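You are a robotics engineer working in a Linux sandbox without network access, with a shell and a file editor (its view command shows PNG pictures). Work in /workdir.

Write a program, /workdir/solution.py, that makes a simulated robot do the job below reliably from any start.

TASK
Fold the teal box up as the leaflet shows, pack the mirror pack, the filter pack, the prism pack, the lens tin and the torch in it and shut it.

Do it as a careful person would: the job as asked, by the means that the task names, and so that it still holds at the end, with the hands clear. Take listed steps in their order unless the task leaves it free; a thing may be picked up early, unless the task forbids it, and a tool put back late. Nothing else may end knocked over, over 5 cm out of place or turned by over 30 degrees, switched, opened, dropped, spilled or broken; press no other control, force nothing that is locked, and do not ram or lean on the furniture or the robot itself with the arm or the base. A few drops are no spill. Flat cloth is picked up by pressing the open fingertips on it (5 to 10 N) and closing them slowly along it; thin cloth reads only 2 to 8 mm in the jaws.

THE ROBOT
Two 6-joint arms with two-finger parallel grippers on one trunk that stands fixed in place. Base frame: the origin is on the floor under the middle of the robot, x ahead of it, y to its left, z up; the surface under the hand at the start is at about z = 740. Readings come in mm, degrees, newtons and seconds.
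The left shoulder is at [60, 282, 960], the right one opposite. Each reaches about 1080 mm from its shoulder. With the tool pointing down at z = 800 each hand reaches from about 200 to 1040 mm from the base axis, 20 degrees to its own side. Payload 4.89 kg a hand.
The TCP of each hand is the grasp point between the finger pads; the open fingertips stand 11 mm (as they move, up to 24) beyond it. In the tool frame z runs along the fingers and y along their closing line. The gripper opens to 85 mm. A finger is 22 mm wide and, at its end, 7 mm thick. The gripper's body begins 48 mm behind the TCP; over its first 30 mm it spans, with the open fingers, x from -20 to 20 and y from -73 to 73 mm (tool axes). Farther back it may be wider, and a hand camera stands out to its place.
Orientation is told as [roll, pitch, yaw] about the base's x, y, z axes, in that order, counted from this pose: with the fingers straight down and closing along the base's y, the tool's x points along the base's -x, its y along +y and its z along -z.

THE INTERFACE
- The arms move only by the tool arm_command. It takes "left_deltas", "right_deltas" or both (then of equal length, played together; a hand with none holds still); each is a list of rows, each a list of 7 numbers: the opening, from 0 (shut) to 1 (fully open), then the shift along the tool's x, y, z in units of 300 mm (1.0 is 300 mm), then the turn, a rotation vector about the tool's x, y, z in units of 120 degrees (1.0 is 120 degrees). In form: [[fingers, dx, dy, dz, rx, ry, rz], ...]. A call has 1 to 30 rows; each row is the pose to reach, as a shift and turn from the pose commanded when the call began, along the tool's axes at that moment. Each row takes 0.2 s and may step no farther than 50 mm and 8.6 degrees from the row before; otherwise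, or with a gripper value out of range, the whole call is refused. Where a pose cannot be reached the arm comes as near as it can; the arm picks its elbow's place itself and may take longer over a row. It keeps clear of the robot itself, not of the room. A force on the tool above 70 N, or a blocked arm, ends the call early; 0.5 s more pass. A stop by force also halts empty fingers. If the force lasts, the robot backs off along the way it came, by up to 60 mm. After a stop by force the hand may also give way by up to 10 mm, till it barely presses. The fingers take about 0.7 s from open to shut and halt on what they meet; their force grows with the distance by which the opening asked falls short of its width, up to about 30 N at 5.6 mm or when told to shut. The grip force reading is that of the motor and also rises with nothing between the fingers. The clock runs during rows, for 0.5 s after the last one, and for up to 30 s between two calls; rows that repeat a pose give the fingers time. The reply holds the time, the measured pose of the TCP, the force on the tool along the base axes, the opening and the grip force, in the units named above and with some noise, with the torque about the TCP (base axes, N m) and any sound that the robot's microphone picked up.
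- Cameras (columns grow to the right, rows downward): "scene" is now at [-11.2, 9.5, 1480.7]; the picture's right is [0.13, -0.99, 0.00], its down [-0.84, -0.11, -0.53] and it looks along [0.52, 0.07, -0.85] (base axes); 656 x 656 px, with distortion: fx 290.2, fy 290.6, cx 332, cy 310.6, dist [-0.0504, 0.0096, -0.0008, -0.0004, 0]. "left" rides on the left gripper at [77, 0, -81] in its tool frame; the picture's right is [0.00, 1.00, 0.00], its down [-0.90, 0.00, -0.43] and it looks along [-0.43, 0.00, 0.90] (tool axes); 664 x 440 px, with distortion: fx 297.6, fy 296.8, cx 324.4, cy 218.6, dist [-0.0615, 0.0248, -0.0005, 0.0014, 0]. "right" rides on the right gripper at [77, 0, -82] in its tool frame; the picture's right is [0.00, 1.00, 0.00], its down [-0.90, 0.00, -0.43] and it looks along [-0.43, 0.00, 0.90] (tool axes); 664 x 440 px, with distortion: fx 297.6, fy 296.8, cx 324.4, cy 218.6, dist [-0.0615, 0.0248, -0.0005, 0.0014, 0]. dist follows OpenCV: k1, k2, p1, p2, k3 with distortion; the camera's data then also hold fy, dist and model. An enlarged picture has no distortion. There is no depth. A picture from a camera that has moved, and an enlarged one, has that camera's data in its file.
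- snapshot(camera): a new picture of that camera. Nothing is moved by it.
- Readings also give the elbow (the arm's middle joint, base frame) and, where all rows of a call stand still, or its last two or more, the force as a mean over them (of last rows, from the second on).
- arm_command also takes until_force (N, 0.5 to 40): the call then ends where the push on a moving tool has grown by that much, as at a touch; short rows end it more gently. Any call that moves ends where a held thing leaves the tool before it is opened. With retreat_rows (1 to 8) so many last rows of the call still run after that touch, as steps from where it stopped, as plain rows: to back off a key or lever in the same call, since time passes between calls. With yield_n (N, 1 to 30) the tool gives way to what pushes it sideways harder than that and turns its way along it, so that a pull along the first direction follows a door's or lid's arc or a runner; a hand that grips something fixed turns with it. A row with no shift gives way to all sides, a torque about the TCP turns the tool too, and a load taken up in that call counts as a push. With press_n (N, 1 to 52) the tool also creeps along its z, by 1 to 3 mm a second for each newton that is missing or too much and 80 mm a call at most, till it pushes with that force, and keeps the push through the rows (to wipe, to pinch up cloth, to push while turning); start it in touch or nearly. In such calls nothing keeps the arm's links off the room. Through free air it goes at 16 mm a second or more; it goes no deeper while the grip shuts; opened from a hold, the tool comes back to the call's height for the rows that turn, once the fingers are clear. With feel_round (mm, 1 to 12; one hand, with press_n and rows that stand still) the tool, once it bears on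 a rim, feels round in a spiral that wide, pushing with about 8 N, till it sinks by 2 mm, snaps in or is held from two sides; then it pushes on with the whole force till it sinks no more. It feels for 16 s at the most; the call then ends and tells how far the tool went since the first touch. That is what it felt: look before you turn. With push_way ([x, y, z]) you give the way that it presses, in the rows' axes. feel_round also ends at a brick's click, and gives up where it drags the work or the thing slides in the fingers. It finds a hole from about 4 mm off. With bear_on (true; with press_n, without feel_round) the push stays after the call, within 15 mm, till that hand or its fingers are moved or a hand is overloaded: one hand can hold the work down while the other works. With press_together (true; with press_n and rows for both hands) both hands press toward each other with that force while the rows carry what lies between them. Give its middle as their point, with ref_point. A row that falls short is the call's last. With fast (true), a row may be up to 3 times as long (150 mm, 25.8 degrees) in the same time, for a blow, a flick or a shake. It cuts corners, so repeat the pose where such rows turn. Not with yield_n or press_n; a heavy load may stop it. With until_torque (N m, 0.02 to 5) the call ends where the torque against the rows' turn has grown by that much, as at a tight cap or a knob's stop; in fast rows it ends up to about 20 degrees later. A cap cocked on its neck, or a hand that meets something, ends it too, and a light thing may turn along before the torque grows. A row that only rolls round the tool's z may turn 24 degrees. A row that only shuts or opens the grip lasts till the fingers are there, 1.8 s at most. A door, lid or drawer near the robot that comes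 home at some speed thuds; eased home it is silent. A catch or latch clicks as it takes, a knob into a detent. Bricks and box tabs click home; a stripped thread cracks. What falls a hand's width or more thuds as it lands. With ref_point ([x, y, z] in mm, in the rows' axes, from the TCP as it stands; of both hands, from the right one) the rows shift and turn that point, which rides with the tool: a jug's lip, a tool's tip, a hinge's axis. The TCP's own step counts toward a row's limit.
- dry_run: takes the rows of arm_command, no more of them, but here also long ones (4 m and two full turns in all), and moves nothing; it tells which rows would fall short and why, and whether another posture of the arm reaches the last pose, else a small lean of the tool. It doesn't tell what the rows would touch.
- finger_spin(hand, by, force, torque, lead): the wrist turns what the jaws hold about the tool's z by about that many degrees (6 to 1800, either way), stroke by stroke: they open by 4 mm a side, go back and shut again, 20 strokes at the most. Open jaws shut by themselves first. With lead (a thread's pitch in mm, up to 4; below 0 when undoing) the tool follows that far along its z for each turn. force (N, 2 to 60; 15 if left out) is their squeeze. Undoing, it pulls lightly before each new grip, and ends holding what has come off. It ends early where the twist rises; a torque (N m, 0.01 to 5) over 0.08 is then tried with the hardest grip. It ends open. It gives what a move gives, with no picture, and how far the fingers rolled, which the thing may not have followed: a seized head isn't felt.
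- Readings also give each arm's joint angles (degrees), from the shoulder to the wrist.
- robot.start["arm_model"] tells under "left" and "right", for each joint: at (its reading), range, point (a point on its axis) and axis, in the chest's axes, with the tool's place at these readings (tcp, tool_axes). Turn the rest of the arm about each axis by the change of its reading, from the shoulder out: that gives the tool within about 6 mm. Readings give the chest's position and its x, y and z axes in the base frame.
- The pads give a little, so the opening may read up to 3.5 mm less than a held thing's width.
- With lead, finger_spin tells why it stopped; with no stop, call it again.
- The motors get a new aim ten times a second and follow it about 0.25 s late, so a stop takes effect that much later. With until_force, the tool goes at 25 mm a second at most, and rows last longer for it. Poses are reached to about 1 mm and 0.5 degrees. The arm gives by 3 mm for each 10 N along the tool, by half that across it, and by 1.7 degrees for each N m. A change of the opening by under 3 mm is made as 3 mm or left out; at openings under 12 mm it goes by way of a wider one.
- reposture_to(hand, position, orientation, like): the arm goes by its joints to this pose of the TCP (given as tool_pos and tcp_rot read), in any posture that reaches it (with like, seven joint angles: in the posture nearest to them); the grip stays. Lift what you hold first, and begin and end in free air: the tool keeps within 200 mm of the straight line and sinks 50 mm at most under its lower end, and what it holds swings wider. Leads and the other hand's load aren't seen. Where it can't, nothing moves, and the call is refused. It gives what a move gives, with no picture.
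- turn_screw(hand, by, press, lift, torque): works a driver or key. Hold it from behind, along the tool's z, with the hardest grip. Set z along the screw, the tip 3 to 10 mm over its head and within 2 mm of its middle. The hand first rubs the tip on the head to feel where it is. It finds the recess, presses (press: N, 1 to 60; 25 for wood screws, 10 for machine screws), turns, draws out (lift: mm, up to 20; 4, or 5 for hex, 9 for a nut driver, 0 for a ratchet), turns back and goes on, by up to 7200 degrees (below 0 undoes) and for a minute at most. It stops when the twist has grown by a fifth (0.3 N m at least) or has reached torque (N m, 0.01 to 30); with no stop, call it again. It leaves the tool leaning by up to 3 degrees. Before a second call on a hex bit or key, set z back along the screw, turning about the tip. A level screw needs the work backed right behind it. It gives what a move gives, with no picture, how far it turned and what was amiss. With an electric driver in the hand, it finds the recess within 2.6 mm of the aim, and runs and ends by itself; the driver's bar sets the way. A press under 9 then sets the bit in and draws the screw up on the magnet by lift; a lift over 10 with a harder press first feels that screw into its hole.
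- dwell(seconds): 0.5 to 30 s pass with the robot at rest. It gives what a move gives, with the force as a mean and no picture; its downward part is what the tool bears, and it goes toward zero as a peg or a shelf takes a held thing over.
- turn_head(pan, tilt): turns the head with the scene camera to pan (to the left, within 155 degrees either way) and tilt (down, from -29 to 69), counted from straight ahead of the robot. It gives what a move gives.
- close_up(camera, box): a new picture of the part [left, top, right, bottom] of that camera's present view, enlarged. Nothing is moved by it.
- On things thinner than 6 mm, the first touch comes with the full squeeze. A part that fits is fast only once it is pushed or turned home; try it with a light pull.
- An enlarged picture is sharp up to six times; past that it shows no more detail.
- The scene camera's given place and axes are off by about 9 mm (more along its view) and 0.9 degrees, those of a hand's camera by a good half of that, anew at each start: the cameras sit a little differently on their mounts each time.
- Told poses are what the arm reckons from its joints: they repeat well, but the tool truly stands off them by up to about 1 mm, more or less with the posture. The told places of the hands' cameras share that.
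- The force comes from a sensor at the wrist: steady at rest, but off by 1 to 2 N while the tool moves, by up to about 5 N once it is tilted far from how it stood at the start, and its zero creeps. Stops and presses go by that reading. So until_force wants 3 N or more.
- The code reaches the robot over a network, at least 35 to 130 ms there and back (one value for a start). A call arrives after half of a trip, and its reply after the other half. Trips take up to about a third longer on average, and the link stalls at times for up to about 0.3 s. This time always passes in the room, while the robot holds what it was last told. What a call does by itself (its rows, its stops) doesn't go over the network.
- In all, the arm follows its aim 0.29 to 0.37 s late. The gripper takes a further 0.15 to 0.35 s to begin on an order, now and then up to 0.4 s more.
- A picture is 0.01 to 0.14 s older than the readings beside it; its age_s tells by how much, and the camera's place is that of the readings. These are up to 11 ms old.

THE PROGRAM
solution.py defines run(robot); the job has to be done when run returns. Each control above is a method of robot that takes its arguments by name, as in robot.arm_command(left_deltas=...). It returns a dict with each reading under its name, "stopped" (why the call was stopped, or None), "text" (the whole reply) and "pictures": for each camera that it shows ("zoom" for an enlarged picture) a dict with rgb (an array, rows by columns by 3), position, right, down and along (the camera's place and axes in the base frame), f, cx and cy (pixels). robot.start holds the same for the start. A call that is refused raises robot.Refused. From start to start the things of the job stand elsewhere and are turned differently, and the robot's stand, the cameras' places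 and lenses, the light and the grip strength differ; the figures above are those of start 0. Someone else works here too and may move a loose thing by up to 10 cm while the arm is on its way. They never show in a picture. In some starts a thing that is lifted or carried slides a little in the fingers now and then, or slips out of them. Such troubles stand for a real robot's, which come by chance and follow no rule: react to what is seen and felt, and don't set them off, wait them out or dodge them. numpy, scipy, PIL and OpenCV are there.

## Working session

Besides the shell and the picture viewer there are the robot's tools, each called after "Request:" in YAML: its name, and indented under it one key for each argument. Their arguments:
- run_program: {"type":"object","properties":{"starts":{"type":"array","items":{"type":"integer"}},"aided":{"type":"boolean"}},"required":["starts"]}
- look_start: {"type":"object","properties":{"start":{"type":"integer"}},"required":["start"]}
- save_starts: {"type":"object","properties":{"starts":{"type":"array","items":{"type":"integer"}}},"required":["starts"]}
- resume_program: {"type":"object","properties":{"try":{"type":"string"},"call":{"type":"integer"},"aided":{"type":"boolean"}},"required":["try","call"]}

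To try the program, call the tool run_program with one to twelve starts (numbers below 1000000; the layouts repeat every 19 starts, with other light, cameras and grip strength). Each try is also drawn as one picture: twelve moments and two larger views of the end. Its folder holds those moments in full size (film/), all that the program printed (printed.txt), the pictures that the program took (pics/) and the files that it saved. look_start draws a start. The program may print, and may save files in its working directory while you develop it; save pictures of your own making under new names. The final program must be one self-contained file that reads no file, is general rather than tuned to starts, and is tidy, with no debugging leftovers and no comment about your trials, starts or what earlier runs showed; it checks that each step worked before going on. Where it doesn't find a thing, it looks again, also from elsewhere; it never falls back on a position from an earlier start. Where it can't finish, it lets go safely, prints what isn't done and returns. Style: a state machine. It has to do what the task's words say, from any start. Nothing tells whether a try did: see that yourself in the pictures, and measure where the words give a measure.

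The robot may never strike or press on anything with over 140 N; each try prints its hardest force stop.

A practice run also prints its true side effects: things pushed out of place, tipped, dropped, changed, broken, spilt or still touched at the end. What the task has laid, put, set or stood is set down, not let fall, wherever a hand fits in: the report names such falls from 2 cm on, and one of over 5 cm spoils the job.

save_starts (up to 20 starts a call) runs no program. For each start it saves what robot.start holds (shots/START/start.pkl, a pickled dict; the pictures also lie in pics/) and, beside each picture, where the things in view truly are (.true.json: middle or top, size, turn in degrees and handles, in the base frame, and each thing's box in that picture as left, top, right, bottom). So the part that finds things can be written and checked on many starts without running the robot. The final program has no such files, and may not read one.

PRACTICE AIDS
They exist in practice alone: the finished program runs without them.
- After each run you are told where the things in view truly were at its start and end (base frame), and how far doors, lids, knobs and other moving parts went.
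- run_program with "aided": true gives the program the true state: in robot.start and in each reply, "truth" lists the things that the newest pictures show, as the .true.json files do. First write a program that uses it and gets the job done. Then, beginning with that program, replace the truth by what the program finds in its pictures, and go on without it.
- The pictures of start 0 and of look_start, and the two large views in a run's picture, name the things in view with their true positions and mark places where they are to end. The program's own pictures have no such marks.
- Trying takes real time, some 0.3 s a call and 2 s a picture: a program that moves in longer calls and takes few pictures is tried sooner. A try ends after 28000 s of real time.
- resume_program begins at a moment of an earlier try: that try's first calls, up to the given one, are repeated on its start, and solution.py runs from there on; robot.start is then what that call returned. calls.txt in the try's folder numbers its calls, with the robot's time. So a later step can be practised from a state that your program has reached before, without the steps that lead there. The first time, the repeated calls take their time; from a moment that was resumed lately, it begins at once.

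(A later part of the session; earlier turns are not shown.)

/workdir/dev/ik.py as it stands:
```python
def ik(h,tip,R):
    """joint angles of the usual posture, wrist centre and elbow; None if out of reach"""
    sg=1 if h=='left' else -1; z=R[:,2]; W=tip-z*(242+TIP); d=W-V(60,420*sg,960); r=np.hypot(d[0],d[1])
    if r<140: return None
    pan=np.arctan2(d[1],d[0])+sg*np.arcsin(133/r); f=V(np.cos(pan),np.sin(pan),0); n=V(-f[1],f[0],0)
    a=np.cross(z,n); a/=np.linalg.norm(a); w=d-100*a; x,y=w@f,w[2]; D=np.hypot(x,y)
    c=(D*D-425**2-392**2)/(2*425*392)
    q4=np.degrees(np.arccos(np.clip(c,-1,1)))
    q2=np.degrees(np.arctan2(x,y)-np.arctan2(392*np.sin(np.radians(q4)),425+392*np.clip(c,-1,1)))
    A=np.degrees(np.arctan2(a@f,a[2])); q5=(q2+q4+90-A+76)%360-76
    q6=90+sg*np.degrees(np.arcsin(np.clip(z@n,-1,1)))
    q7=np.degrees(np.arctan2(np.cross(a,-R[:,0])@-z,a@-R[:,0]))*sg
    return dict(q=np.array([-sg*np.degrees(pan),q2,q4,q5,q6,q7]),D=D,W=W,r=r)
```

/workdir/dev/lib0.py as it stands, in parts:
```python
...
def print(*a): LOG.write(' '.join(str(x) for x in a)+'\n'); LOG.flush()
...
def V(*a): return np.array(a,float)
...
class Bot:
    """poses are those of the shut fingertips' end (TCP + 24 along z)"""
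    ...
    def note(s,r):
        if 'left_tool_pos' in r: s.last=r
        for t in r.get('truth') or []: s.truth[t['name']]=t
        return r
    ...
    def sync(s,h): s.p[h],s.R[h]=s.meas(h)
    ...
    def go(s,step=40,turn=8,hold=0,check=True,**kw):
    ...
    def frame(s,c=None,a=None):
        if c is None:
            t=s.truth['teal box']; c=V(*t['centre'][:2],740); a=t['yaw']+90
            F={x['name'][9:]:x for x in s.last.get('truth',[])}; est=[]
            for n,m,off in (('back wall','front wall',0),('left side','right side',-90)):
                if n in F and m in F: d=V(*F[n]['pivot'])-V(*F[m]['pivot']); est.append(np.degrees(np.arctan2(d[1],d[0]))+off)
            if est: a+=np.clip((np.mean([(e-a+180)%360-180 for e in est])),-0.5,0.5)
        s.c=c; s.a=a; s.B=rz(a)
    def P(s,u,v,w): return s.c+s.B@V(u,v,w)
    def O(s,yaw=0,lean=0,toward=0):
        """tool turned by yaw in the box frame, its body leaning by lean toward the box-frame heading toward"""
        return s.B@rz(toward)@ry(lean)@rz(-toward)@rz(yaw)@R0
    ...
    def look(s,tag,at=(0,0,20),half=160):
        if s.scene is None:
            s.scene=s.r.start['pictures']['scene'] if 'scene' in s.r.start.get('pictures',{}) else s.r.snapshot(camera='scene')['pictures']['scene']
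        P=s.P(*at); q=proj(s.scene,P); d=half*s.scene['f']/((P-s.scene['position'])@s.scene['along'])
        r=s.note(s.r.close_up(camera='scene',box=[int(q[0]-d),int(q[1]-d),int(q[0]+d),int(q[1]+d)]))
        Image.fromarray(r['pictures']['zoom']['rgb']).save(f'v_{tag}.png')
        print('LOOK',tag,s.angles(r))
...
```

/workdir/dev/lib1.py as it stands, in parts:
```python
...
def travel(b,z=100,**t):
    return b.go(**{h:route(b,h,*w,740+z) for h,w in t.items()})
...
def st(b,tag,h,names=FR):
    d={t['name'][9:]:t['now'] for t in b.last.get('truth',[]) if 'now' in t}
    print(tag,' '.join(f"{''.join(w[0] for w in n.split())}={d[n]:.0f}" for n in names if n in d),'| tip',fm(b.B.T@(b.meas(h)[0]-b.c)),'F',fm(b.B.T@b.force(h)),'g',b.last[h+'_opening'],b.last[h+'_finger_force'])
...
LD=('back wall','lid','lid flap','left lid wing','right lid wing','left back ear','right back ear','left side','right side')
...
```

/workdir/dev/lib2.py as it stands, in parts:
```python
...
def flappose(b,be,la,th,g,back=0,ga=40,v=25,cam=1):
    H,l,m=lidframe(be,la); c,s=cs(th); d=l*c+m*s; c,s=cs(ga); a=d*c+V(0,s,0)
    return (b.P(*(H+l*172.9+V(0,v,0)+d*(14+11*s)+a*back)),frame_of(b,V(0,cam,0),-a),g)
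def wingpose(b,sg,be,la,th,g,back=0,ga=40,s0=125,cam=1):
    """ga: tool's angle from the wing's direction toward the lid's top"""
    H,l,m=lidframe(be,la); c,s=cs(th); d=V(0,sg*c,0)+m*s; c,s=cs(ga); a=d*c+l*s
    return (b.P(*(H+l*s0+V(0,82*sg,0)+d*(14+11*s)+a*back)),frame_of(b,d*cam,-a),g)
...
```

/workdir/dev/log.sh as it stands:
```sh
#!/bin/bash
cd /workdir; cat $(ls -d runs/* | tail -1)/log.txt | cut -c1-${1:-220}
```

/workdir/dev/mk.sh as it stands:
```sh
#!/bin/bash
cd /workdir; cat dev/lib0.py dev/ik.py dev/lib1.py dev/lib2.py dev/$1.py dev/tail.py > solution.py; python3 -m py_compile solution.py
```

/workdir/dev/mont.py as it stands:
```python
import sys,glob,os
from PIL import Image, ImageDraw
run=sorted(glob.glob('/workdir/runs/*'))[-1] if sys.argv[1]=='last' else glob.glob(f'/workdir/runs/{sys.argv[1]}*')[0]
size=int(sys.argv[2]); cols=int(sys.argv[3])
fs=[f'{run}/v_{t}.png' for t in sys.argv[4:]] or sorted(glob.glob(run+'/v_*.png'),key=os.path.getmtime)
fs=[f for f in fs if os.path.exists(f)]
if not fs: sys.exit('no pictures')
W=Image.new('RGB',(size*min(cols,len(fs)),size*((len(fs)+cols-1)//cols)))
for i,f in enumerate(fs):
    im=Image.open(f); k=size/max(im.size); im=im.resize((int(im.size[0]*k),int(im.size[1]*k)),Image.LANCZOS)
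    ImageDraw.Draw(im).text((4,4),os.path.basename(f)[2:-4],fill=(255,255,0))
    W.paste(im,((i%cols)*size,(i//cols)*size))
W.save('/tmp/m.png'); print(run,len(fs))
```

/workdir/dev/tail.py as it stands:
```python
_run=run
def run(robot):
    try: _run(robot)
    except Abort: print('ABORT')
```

View /tmp/m.png

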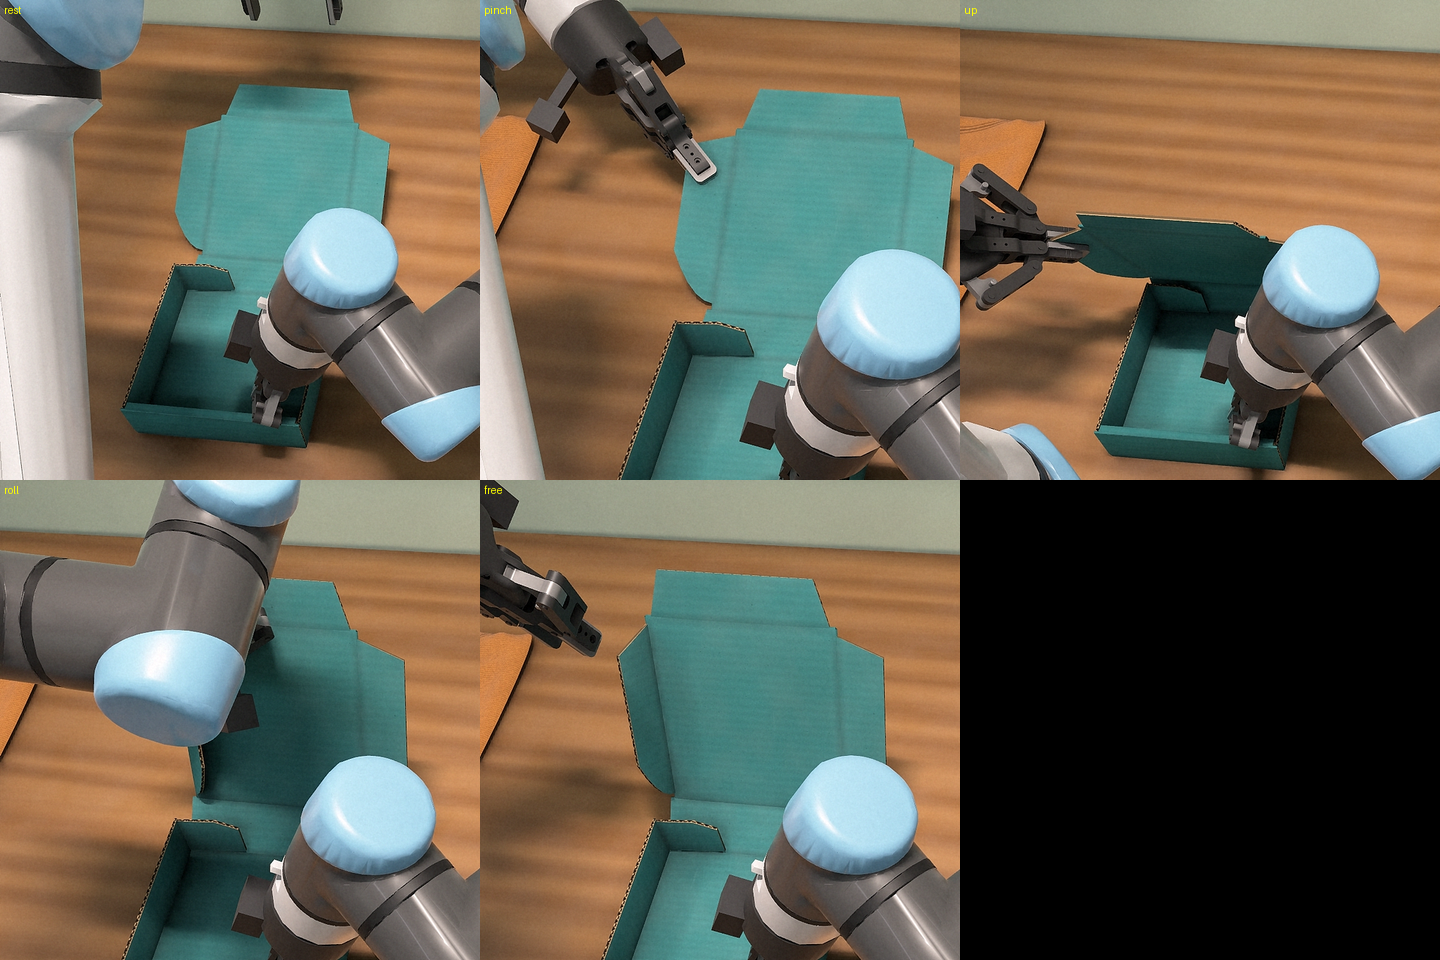

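```bash
cd /workdir
cat > dev/e16.py <<'E'
def run(robot):
    b=Bot(robot); b.frame(V(440,290,740),-0.7); be,la=41,26.5
    W=lambda th,g,back=0: wingpose(b,-1,be,la,th,g,back,ga=50,s0=120)
    b.go(left=(b.p['left']+V(0,0,60),))
    travel(b,z=290,left=W(0,0.6,55)); b.go(step=20,left=W(0,0.6)); st(b,'near','left',LD)
    b.go(hold=1,left=(None,None,0)); st(b,'pinch','left',LD); b.look('pinch',(120,0,120),200)
    for A in ((20,40,60),(80,100),(115,128)):
        b.go(hold=1,left=[W(t,0) for t in A]); st(b,f'roll{A[-1]}','left',LD)
    b.note(robot.dwell(seconds=3))
    b.go(left=[W(t,0) for t in (110,90,70)]); b.go(hold=1,left=(None,None,0.35))
    b.go(left=W(70,0.35,80)); st(b,'free','left',LD)
    F=lambda th,g,back=0,f=None: flappose(b,be-(th/125 if f is None else f)*16,la-(th/125 if f is None else f)*14,th,g,back,ga=35,v=20)
    for t in (0,60,100,125): print(ik('left',*F(t,0)[:2]))
    travel(b,z=290,left=F(0,0.6,55)); b.go(step=20,left=F(0,0.6)); st(b,'near','left',LD)
    b.go(hold=1,left=(None,None,0)); st(b,'pinch','left',LD); b.look('fpinch',(120,0,120),200)
    for A in ((20,40,60),(80,100),(115,125)):
        b.go(hold=1,left=[F(t,0) for t in A]); st(b,f'roll{A[-1]}','left',LD)
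    b.note(robot.dwell(seconds=10)); b.look('froll',(120,0,120),200)
    b.go(left=[F(110,0),F(90,0,f=0.7),F(74,0,f=0.3)]); b.go(hold=1,left=(None,None,0.35))
    b.go(left=F(74,0.35,70,f=0.3)); st(b,'free','left',LD)
    b.go(check=False,step=15,right=(b.p['right']+V(0,0,30),)); b.sync('right')
    travel(b,z=150,right=(b.P(-50,-250,150),b.O(90),0)); travel(b,z=200,left=(b.P(0,250,200),b.O(-90),0))
    b.look('free',(80,0,100),200)
E
dev/mk.sh e16
```

```text
(no output)
```

Request:
resume_program:
  try: "033_start0"
  call: 179
  aided: true

```text
start 0: the program ran to its end; ended at 526 s after 29 calls; force stops 0; side effects: none; picture: runs/034_start0/film.png
truly, at the start (base frame, mm): teal box middle [476.0, 216.0, 741.0], turned -80.0 degrees; mirror pack middle [486.0, -93.0, 753.0], turned -90.0 degrees; teal box inside top [478.0, 216.0, 743.0], turned -80.0 degrees; filter pack middle [486.0, -183.0, 752.0], turned -90.0 degrees; prism pack middle [401.0, -93.0, 755.0], turned -90.0 degrees; lens tin middle [401.0, -183.0, 753.0], turned -90.0 degrees; torch middle [316.0, -137.0, 753.0], turned -90.0 degrees; blue cloth middle [611.0, -359.0, 766.0], its own corners [[733.0, -355.0, 745.0], [625.0, -395.0, 745.0], [490.0, -385.0, 764.0], [623.0, -365.0, 792.0]], 20% lying open; cream goods tray middle [401.0, -138.0, 746.0], turned -90.0 degrees; grey tray middle [635.0, -385.0, 752.0], turned 180.0 degrees; teal box lid middle [699.0, 254.0, 741.0], turned to 0.0 degrees (shut 90.0, open 0.0); teal box left lid wing middle [686.0, 353.0, 741.0], turned to 0.0 degrees (shut 90.0, open 0.0); teal box back wall middle [590.0, 235.0, 741.0], turned to -0.0 degrees (shut 90.0, open 0.0); teal box left back ear middle [571.0,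 344.0, 741.0], turned to 0.0 degrees (shut 90.0, open 0.0); teal box right lid wing middle [719.0, 155.0, 741.0], turned to 0.0 degrees (shut 90.0, open 0.0); teal box lid flap middle [804.0, 271.0, 741.0], turned to 0.0 degrees (shut 90.0, open 0.0)
truly, at the end (base frame, mm): teal box middle [440.0, 290.0, 741.0], turned -91.0 degrees; mirror pack middle [486.0, -93.0, 753.0], turned -90.0 degrees; teal box inside top [441.0, 290.0, 743.0], turned -91.0 degrees; filter pack middle [486.0, -183.0, 752.0], turned -90.0 degrees; prism pack middle [401.0, -93.0, 755.0], turned -90.0 degrees; lens tin middle [401.0, -183.0, 753.0], turned -90.0 degrees; torch middle [316.0, -137.0, 753.0], turned -90.0 degrees; teal box right side middle [438.0, 203.0, 766.0], turned to 89.2 degrees (shut 90.0, open 0.0); teal box right front ear middle [350.0, 234.0, 766.0], turned to 89.6 degrees (shut 90.0, open 0.0); cream goods tray middle [401.0, -138.0, 746.0], turned -90.0 degrees; teal box left lid wing middle [604.0, 375.0, 855.0], turned to 70.5 degrees (shut 90.0, open 0.0); teal box left side middle [441.0, 377.0, 766.0], turned to 89.6 degrees (shut 90.0, open 0.0); teal box right lid wing middle [601.0, 199.0, 854.0], turned to 69.9 degrees (shut 90.0, open 0.0); teal box right back ear middle [528.0, 229.0, 766.0], turned to 87.4 degrees (shut 90.0, open 0.0); teal box wall top middle [351.0, 291.0, 790.0], turned to 89.1 degrees (shut 90.0, open 0.0); teal box left back ear middle [531.0, 348.0, 766.0], turned to 85.5 degrees (shut 90.0, open 0.0)
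truly, parts that move: teal box lid turns from 90 (shut) to 0 (open) degrees: 0 at the start, 0 to 52.2 on the way, 24.3 at the end; teal box left lid wing turns from 90 (shut) to 0 (open) degrees: 0 at the start, 0 to 128 on the way, 70.5 at the end; teal box back wall turns from 90 (shut) to 0 (open) degrees: -0 at the start, -0.1 to 41.8 on the way, 34.4 at the end; teal box left back ear turns from 90 (shut) to 0 (open) degrees: 0 at the start, 0 to 85.9 on the way, 85.5 at the end; teal box right lid wing turns from 90 (shut) to 0 (open) degrees: 0 at the start, 0 to 126.9 on the way, 69.9 at the end; teal box lid flap turns from 90 (shut) to 0 (open) degrees: 0 at the start, 0 to 123.4 on the way, 73.3 at the end; teal box left side turns from 90 (shut) to 0 (open) degrees: 89.4 at the start, 89.4 to 89.8 on the way, 89.6 at the end; teal box right side turns from 90 (shut) to 0 (open) degrees: 89.2 at the start, 89.1 to 89.2 on the way, 89.2 at the end
```

```bash
cd /workdir; dev/log.sh 260 | grep -v -E '^(A up|B in|both|carried)'; python3 dev/mont.py last 480 2; tail -2 $(ls -d runs/* | tail -1)/calls.txt
```

```text
near l=26 lf=1 rlw=0 rbe=87 ls=90 rs=89 | tip 172.8,-104.2,143.5 F -2.1,-0.0,3.8 g 50.8 0.1
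pinch l=26 lf=1 rlw=0 rbe=87 ls=90 rs=89 | tip 173.3,-104.0,144.3 F -0.5,0.9,6.1 g 2.9 24.4
LOOK pinch back wall 41, front wall 89, inner wall 90, left back ear 86, left lid wing 70, left side 90, lid 26, lid flap 1, right lid wing 0, right side 89, wall top 89 | box [440.0, 291.0, 741.0] -91.0 tilt 0
roll60 bw=42 l=26 lf=1 llw=70 rlw=59 lbe=86 ls=90 rs=89 | tip 155.1,-93.4,152.1 F 0.5,-4.3,2.7 g 3.2 25.1
roll100 bw=42 l=26 lf=1 llw=70 rlw=99 lbe=86 ls=90 rs=89 | tip 152.9,-78.5,153.0 F 1.2,-4.3,-0.7 g 3.2 24.6
roll128 bw=41 l=26 lf=1 llw=70 rlw=127 lbe=86 ls=90 rs=89 | tip 156.9,-68.4,151.4 F 1.4,-2.0,-0.7 g 3.2 25.1
free bw=40 l=26 lf=1 llw=70 rlw=70 lbe=86 ls=90 rs=89 | tip 132.5,-107.2,227.4 F -0.3,-1.4,0.9 g 30.0 0.1
{'q': array([ -14.8,   28. ,   81.5,   78.4,   62. , -106.3]), 'D': np.float64(619.5339983962817), 'W': array([ 727.2,  459.1, 1152.8]), 'r': np.float64(668.3543964437093)}
{'q': array([ -19.1,   15.7,  115.5,  139.4,   49.6, -114.2]), 'D': np.float64(436.5902494248987), 'W': array([ 584.1,  460.8, 1125.2]), 'r': np.float64(525.7346278057261)}
{'q': array([ -22.4,   29.8,  129. ,  196.8,   38.2, -112.2]), 'D': np.float64(353.03730902325117), 'W': array([ 509.9,  461.7, 1024.8]), 'r': np.float64(451.86044460413416)}
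{'q': array([ -23.7,   48.9,  125. ,  236.4,   32.3, -103.4]), 'D': np.float64(378.47886144983323), 'W': array([487.2, 462. , 938.6]), 'r': np.float64(429.2505866492159)}
near bw=40 l=26 lf=1 llw=70 rlw=70 lbe=86 ls=90 rs=89 | tip 201.3,20.3,212.1 F 0.5,1.8,-1.3 g 50.8 0.0
pinch bw=41 l=27 lf=-0 llw=70 rlw=70 lbe=86 ls=90 rs=89 | tip 201.6,20.2,211.8 F 0.7,1.5,-1.1 g 2.9 24.8
LOOK fpinch back wall 41, front wall 89, inner wall 90, left back ear 86, left lid wing 70, left side 90, lid 27, lid flap -0, right lid wing 70, right side 89, wall top 89 | box [440.0, 291.0, 741.0] -91.0 tilt 0
roll60 bw=30 l=24 lf=58 llw=70 rlw=70 lbe=86 ls=90 rs=89 | tip 226.5,20.1,185.3 F 0.0,-1.5,-1.3 g 3.2 25.1
roll100 bw=24 l=20 lf=98 llw=70 rlw=70 lbe=86 ls=90 rs=89 | tip 242.1,20.1,155.1 F 1.0,-4.4,-0.5 g 3.2 24.7
roll125 bw=22 l=16 lf=123 llw=70 rlw=70 lbe=86 ls=90 rs=89 | tip 251.9,19.8,133.4 F 0.5,-5.1,-0.7 g 3.2 25.3
LOOK froll back wall 22, front wall 89, inner wall 90, left back ear 86, left lid wing 70, left side 90, lid 16, lid flap 123, right lid wing 70, right side 89, wall top 89 | box [440.0, 291.0, 741.0] -91.0 tilt 0
free bw=34 l=24 lf=73 llw=70 rlw=70 lbe=86 ls=90 rs=89 | tip 167.7,60.5,235.0 F 2.1,-2.6,-2.1 g 30.0 0.0
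LOOK free front wall 89, inner wall 90, left back ear 86, left lid wing 70, left side 90, right back ear 87, right front ear 90, right lid wing 70, right side 89, wall top 89 | box [440.0, 290.0, 741.0] -91.0 tilt 0
/workdir/runs/034_start0 4
207 525.7 s arm_command
208 525.8 s close_up
```

```bash
cd /workdir; ls
```

```text
__pycache__
dev
pics
runs
shots
solution.py
start0
```

```bash
cd /workdir; cat dev/mk.sh dev/log.sh dev/mont.py; cat dev/lib0.py; cat dev/ik.py
```

```text
#!/bin/bash
cd /workdir; cat dev/lib0.py dev/ik.py dev/lib1.py dev/lib2.py dev/$1.py dev/tail.py > solution.py; python3 -m py_compile solution.py
#!/bin/bash
cd /workdir; cat $(ls -d runs/* | tail -1)/log.txt | cut -c1-${1:-220}
import sys,glob,os
from PIL import Image, ImageDraw
run=sorted(glob.glob('/workdir/runs/*'))[-1] if sys.argv[1]=='last' else glob.glob(f'/workdir/runs/{sys.argv[1]}*')[0]
size=int(sys.argv[2]); cols=int(sys.argv[3])
fs=[f'{run}/v_{t}.png' for t in sys.argv[4:]] or sorted(glob.glob(run+'/v_*.png'),key=os.path.getmtime)
fs=[f for f in fs if os.path.exists(f)]
if not fs: sys.exit('no pictures')
W=Image.new('RGB',(size*min(cols,len(fs)),size*((len(fs)+cols-1)//cols)))
for i,f in enumerate(fs):
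    im=Image.open(f); k=size/max(im.size); im=im.resize((int(im.size[0]*k),int(im.size[1]*k)),Image.LANCZOS)
    ImageDraw.Draw(im).text((4,4),os.path.basename(f)[2:-4],fill=(255,255,0))
    W.paste(im,((i%cols)*size,(i//cols)*size))
W.save('/tmp/m.png'); print(run,len(fs))
import numpy as np, time
from scipy.spatial.transform import Rotation as Rot
from PIL import Image
LOG=open('log.txt','w')
def print(*a): LOG.write(' '.join(str(x) for x in a)+'\n'); LOG.flush()
np.set_printoptions(precision=1,suppress=True,linewidth=200)
R0=np.diag([-1.,1.,-1.])
def rz(d): return Rot.from_euler('z',d,degrees=True).as_matrix()
def ry(d): return Rot.from_euler('y',d,degrees=True).as_matrix()
def rx(d): return Rot.from_euler('x',d,degrees=True).as_matrix()
def from_rpy(r): return Rot.from_euler('xyz',r,degrees=True).as_matrix()@R0
def to_rpy(R): return Rot.from_matrix(R@R0.T).as_euler('xyz',degrees=True)
def V(*a): return np.array(a,float)
def proj(c,P):
    P=np.asarray(P,float); v=P-np.array(c['position'])
    z=v@np.array(c['along']); x=v@np.array(c['right'])/z; y=v@np.array(c['down'])/z
    if 'dist' in c:
        k1,k2,p1,p2,k3=c['dist']; r2=x*x+y*y; g=1+k1*r2+k2*r2*r2+k3*r2**3
        x,y=x*g+2*p1*x*y+p2*(r2+2*x*x), y*g+p1*(r2+2*y*y)+2*p2*x*y
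    return np.stack([c['f']*x+c['cx'],c.get('fy',c['f'])*y+c['cy']],-1)
TIP=24.
class Abort(Exception): pass
class Bot:
    """poses are those of the shut fingertips' end (TCP + 24 along z)"""
    def __init__(s,robot):
        s.r=robot; s.last=robot.start; s.p={}; s.R={}; s.g={}; s.truth={}; s.n=0
        s.scene=None
        for h in ('left','right'):
            s.sync(h); s.g[h]=min(1,s.last[h+'_opening']/85) if s.last[h+'_opening']>1 else 0
        s.note(robot.start)
    def note(s,r):
        if 'left_tool_pos' in r: s.last=r
        for t in r.get('truth') or []: s.truth[t['name']]=t
        return r
    def meas(s,h):
        R=from_rpy(s.last[h+'_tcp_rot']); return V(*s.last[h+'_tool_pos'])+R[:,2]*TIP,R
    def sync(s,h): s.p[h],s.R[h]=s.meas(h)
    def force(s,h): return V(*s.last[h+'_wrist_force'])
    def go(s,step=40,turn=8,hold=0,check=True,**kw):
        ways={h:kw.pop(h) for h in ('left','right') if h in kw}
        ways={h:(w if isinstance(w,list) else [w]) for h,w in ways.items()}
        n=max(len(w) for w in ways.values())
        cur={h:(s.p[h],s.R[h],s.g[h]) for h in ways}; rows={h:[] for h in ways}
        for i in range(n):
            nxt={}; k=1
            for h,w in ways.items():
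                t=list(w[min(i,len(w)-1)])+[None,None]
                p,R,g=[cur[h][j] if t[j] is None else t[j] for j in range(3)]
                nxt[h]=(np.asarray(p,float),R,g)
                a=np.degrees(Rot.from_matrix(cur[h][1].T@R).magnitude())
                d=np.linalg.norm(p-cur[h][0])
                k=max(k,int(np.ceil(d/step-1e-6)),int(np.ceil(a/turn-1e-6)))
            for h in ways:
                rv=Rot.from_matrix(cur[h][1].T@nxt[h][1]).as_rotvec()
                for j in range(1,k+1):
                    f=j/k
                    rows[h].append((cur[h][0]+(nxt[h][0]-cur[h][0])*f,cur[h][1]@Rot.from_rotvec(rv*f).as_matrix(),nxt[h][2]))
            cur=nxt
        for h in ways: rows[h]+=[rows[h][-1]]*hold
        N=len(next(iter(rows.values()))); i=0
        while i<N:
            j=min(N,i+(20 if turn else 30)); args=dict(kw)
            for h in ways:
                p0=s.p[h]-s.R[h][:,2]*TIP; R=s.R[h]
                args[h+'_deltas']=[[float(g),*map(float,R.T@(p-Q[:,2]*TIP-p0)/300),*map(float,np.degrees(Rot.from_matrix(R.T@Q).as_rotvec())/120)] for p,Q,g in rows[h][i:j]]
            r=s.note(s.r.arm_command(**args)); s.n+=1
            for h in ways: s.p[h],s.R[h],s.g[h]=rows[h][j-1]
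            if r['stopped']:
                print('  STOP',r['stopped'][:110])
                for h in ways: s.sync(h)
                return r
            for h in ways:
                e=np.linalg.norm(s.meas(h)[0]-s.p[h])
                if check and (e>7+0.6*np.linalg.norm(s.force(h)) or 'out of reach' in r['text']):
                    print('  SHORT',h,round(e,1),extra(r),r[h+'_joint angles']); raise Abort
            i=j
        x=extra(r)
        if x: print('  TEXT',x)
        return r
    def frame(s,c=None,a=None):
        if c is None:
            t=s.truth['teal box']; c=V(*t['centre'][:2],740); a=t['yaw']+90
            F={x['name'][9:]:x for x in s.last.get('truth',[])}; est=[]
            for n,m,off in (('back wall','front wall',0),('left side','right side',-90)):
                if n in F and m in F: d=V(*F[n]['pivot'])-V(*F[m]['pivot']); est.append(np.degrees(np.arctan2(d[1],d[0]))+off)
            if est: a+=np.clip((np.mean([(e-a+180)%360-180 for e in est])),-0.5,0.5)
        s.c=c; s.a=a; s.B=rz(a)
    def P(s,u,v,w): return s.c+s.B@V(u,v,w)
    def O(s,yaw=0,lean=0,toward=0):
        """tool turned by yaw in the box frame, its body leaning by lean toward the box-frame heading toward"""
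        return s.B@rz(toward)@ry(lean)@rz(-toward)@rz(yaw)@R0
    def ang(s,*names):
        d={t['name'][9:]:t['now'] for t in s.last.get('truth',[]) if 'now' in t}
        return ' '.join(f'{n}={d.get(n)}' for n in names)
    def show(s,tag='',*names):
        o=f'{tag} t={s.last["t"]:.1f} '+s.ang(*names)
        for h in ('left','right'):
            o+=f' | {h[0]} '+fm(s.B.T@(s.meas(h)[0]-s.c))+' F '+fm(s.B.T@s.force(h))+(f' g{s.last[h+"_opening"]}' if s.g[h] or s.last[h+"_opening"] else '')
        print(o)
    def angles(s,r):
        b=[t for t in r.get('truth',[]) if t['name']=='teal box']
        return ', '.join(f"{t['name'][9:]} {t['now']:.0f}" for t in sorted(r.get('truth',[]),key=lambda t:t['name']) if 'now' in t)+(f" | box {b[0]['centre']} {b[0]['yaw']} tilt {b[0]['tilt']}" if b else '')
    def look(s,tag,at=(0,0,20),half=160):
        if s.scene is None:
            s.scene=s.r.start['pictures']['scene'] if 'scene' in s.r.start.get('pictures',{}) else s.r.snapshot(camera='scene')['pictures']['scene']
        P=s.P(*at); q=proj(s.scene,P); d=half*s.scene['f']/((P-s.scene['position'])@s.scene['along'])
        r=s.note(s.r.close_up(camera='scene',box=[int(q[0]-d),int(q[1]-d),int(q[0]+d),int(q[1]+d)]))
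        Image.fromarray(r['pictures']['zoom']['rgb']).save(f'v_{tag}.png')
        print('LOOK',tag,s.angles(r))
    def snap(s,cam,tag):
        r=s.note(s.r.snapshot(camera=cam)); Image.fromarray(r['pictures'][cam]['rgb']).save(f'v_{tag}.png')
        print('SNAP',tag,s.angles(r)); return r['pictures'][cam]
KEYS=('t:','left_','right_','chest','head pan','left joints allow','right joints allow')
def extra(r): return ' / '.join(l for l in r['text'].split('\n') if l.strip() and not l.startswith(KEYS))
def fm(v): return ','.join(f'{x:.1f}' for x in v)
def cs(a): return np.cos(np.radians(a)),np.sin(np.radians(a))
def now(b,n): return b.truth['teal box '+n]['now']
OTHER={'left':'right','right':'left'}
def servo(b,h,f0,want,axes=(1,1,1),n=4,c=0.33,tol=2.0,lim=14):
    """shift the command until the force on the tool (less f0) is want (base axes)"""
    for k in range(n):
        e=(b.force(h)-f0-want)*np.array(axes)
        if np.linalg.norm(e)<tol: break
        d=e*c; d*=min(1,lim/np.linalg.norm(d))
        b.go(step=3,hold=1,**{h:(b.p[h]+d,)})
def hold(b,h,u,v,R,N=40,top=2.8):
    low=11*abs(R[2,0])+6.5*abs(R[2,1])
    b.go(hold=2,**{h:(b.P(u,v,top+low+12),R,0)}); f0=b.force(h)
    b.go(step=4,hold=1,**{h:(b.P(u,v,top+low-N*0.25),)})
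    servo(b,h,f0,V(0,0,N),axes=(0.6,0.6,1),tol=3); b.show('hold')
def up(b,h,d=60):
    for k in range(2):
        z=b.meas(h)[0][2]+d if k==0 else z
        r=b.go(step=15,**{h:(V(b.p[h][0],b.p[h][1],z),)})
        if not r['stopped']: break
def short(o): return 57*(0.995-np.sqrt(1-(o/114-0.101)**2))
def lift(b,h,hinge,out,L,cam,N,name,rise=6.):
    """hinge: (u,v) on the crease; out: unit (u,v) toward the free edge; returns pose maker"""
    H=b.P(hinge[0],hinge[1],0); o=b.B@V(out[0],out[1],0); Z=V(0,0,1); e=np.cross(Z,o)
    x=o*cam; R=np.column_stack([x,np.cross(-Z,x),-Z]); W=92.
    def pose(ar,az,br=None,bz=None):
        if br is None: br,bz=ar,az
        y=e*W+o*(ar-br)+Z*(az-bz); y/=np.linalg.norm(y)
        xx=np.cross(y,Z); xx/=np.linalg.norm(xx); xx*=np.sign(xx@x); y*=np.sign(y@R[:,1])
        Q=np.column_stack([xx,y,np.cross(xx,y)])
        return (H+o*((ar+br)/2+11)+Z*((az+bz)/2)+Q[:,2]*short(85),Q,1)
    b.go(**{h:pose(L+7,15)})
    b.go(step=4,hold=1,**{h:pose(L+5,-0.4,L+12,0.8)}); f0=b.force(h)
    p=N*0.4
    b.go(step=2,hold=1,**{h:pose(L-p,-0.4,L+4,0.8)}); b.show('push',name)
    b.go(step=1,hold=1,**{h:pose(L-p,rise,L+4,0.5)}); b.show('A up',name)
    b.go(step=1,turn=1.5,hold=1,**{h:[pose(L-p,rise,L-p,0.5),pose(L+4,rise,L-p,0.5)]}); b.show('B in',name)
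    b.go(step=1,turn=1.5,hold=1,**{h:[pose(L+4,0.5,L-p,0.5),pose(L-p,0.5)]}); b.show('both',name)
    return pose,p
def unit(v): return v/np.linalg.norm(v)
def frame_of(b,x,z):
    z=unit(b.B@z); x=b.B@x; x=unit(x-z*(x@z)); return np.column_stack([x,np.cross(z,x),z])
def side(b,h,sg,top=134,wait=10):
    S=h+' side'
    pose,p=lift(b,h,(0,86.5*sg),(0,sg),48.3,1,12,S)
    def at(a,r=40):
        c,s=cs(a); return pose(r*c+1.4*s,1.4+r*s-1.4*c)
    b.go(step=4,**{h:[pose((48.3-p)*cs(a)[0],(48.3-p)*cs(a)[1]-5.5) for a in range(10,51,5)]+[pose(12,30)]})
    b.go(step=6,hold=1,**{h:[at(x) for x in list(range(90,top,8))+[top]]}); b.show('over',S,h+' front ear')
    if wait: b.note(b.r.dwell(seconds=wait))
    b.go(step=12,hold=1,**{h:[at(x) for x in range(top,89,-10)]+[pose(15,38),pose(30,42)]}); print('   free',b.ang(S,h+' front ear',h+' back ear'))
    b.go(**{h:pose(30,90)})
def ear(b,h,sg,end,th,psi,wait=0,r=44,s0=18):
    name=h+(' back' if end>0 else ' front')+' ear'
    c,s=cs(th); A=V(0,sg*c,s); n=V(0,-sg*s,c); e=V(end,0,0); O=V(end*88,sg*86.5,1.4)+A*s0
    R=frame_of(b,-n,-A)
    def at(a,r=r): c,s=cs(a); return (b.P(*(O+r*(e*c+n*s))),R,0)
    b.go(**{h:(at(-28)[0]+V(0,0,60),R,0)},hold=1); b.go(**{h:at(-28)})
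    b.go(step=8,hold=1,**{h:[at(a) for a in list(range(-20,psi-18,10))+[psi-18]]}); b.show('ear',name,h+' side')
    if wait: b.note(b.r.dwell(seconds=wait))
    b.go(step=15,hold=1,**{h:[at(a) for a in range(psi-18,50,-15)]+[(at(55)[0]+V(0,0,60),)]}); print('   free',b.ang(name,h+' side'))
def ik(h,tip,R):
    """joint angles of the usual posture, wrist centre and elbow; None if out of reach"""
    sg=1 if h=='left' else -1; z=R[:,2]; W=tip-z*(242+TIP); d=W-V(60,420*sg,960); r=np.hypot(d[0],d[1])
    if r<140: return None
    pan=np.arctan2(d[1],d[0])+sg*np.arcsin(133/r); f=V(np.cos(pan),np.sin(pan),0); n=V(-f[1],f[0],0)
    a=np.cross(z,n); a/=np.linalg.norm(a); w=d-100*a; x,y=w@f,w[2]; D=np.hypot(x,y)
    c=(D*D-425**2-392**2)/(2*425*392)
    q4=np.degrees(np.arccos(np.clip(c,-1,1)))
    q2=np.degrees(np.arctan2(x,y)-np.arctan2(392*np.sin(np.radians(q4)),425+392*np.clip(c,-1,1)))
    A=np.degrees(np.arctan2(a@f,a[2])); q5=(q2+q4+90-A+76)%360-76
    q6=90+sg*np.degrees(np.arcsin(np.clip(z@n,-1,1)))
    q7=np.degrees(np.arctan2(np.cross(a,-R[:,0])@-z,a@-R[:,0]))*sg
    return dict(q=np.array([-sg*np.degrees(pan),q2,q4,q5,q6,q7]),D=D,W=W,r=r)
```

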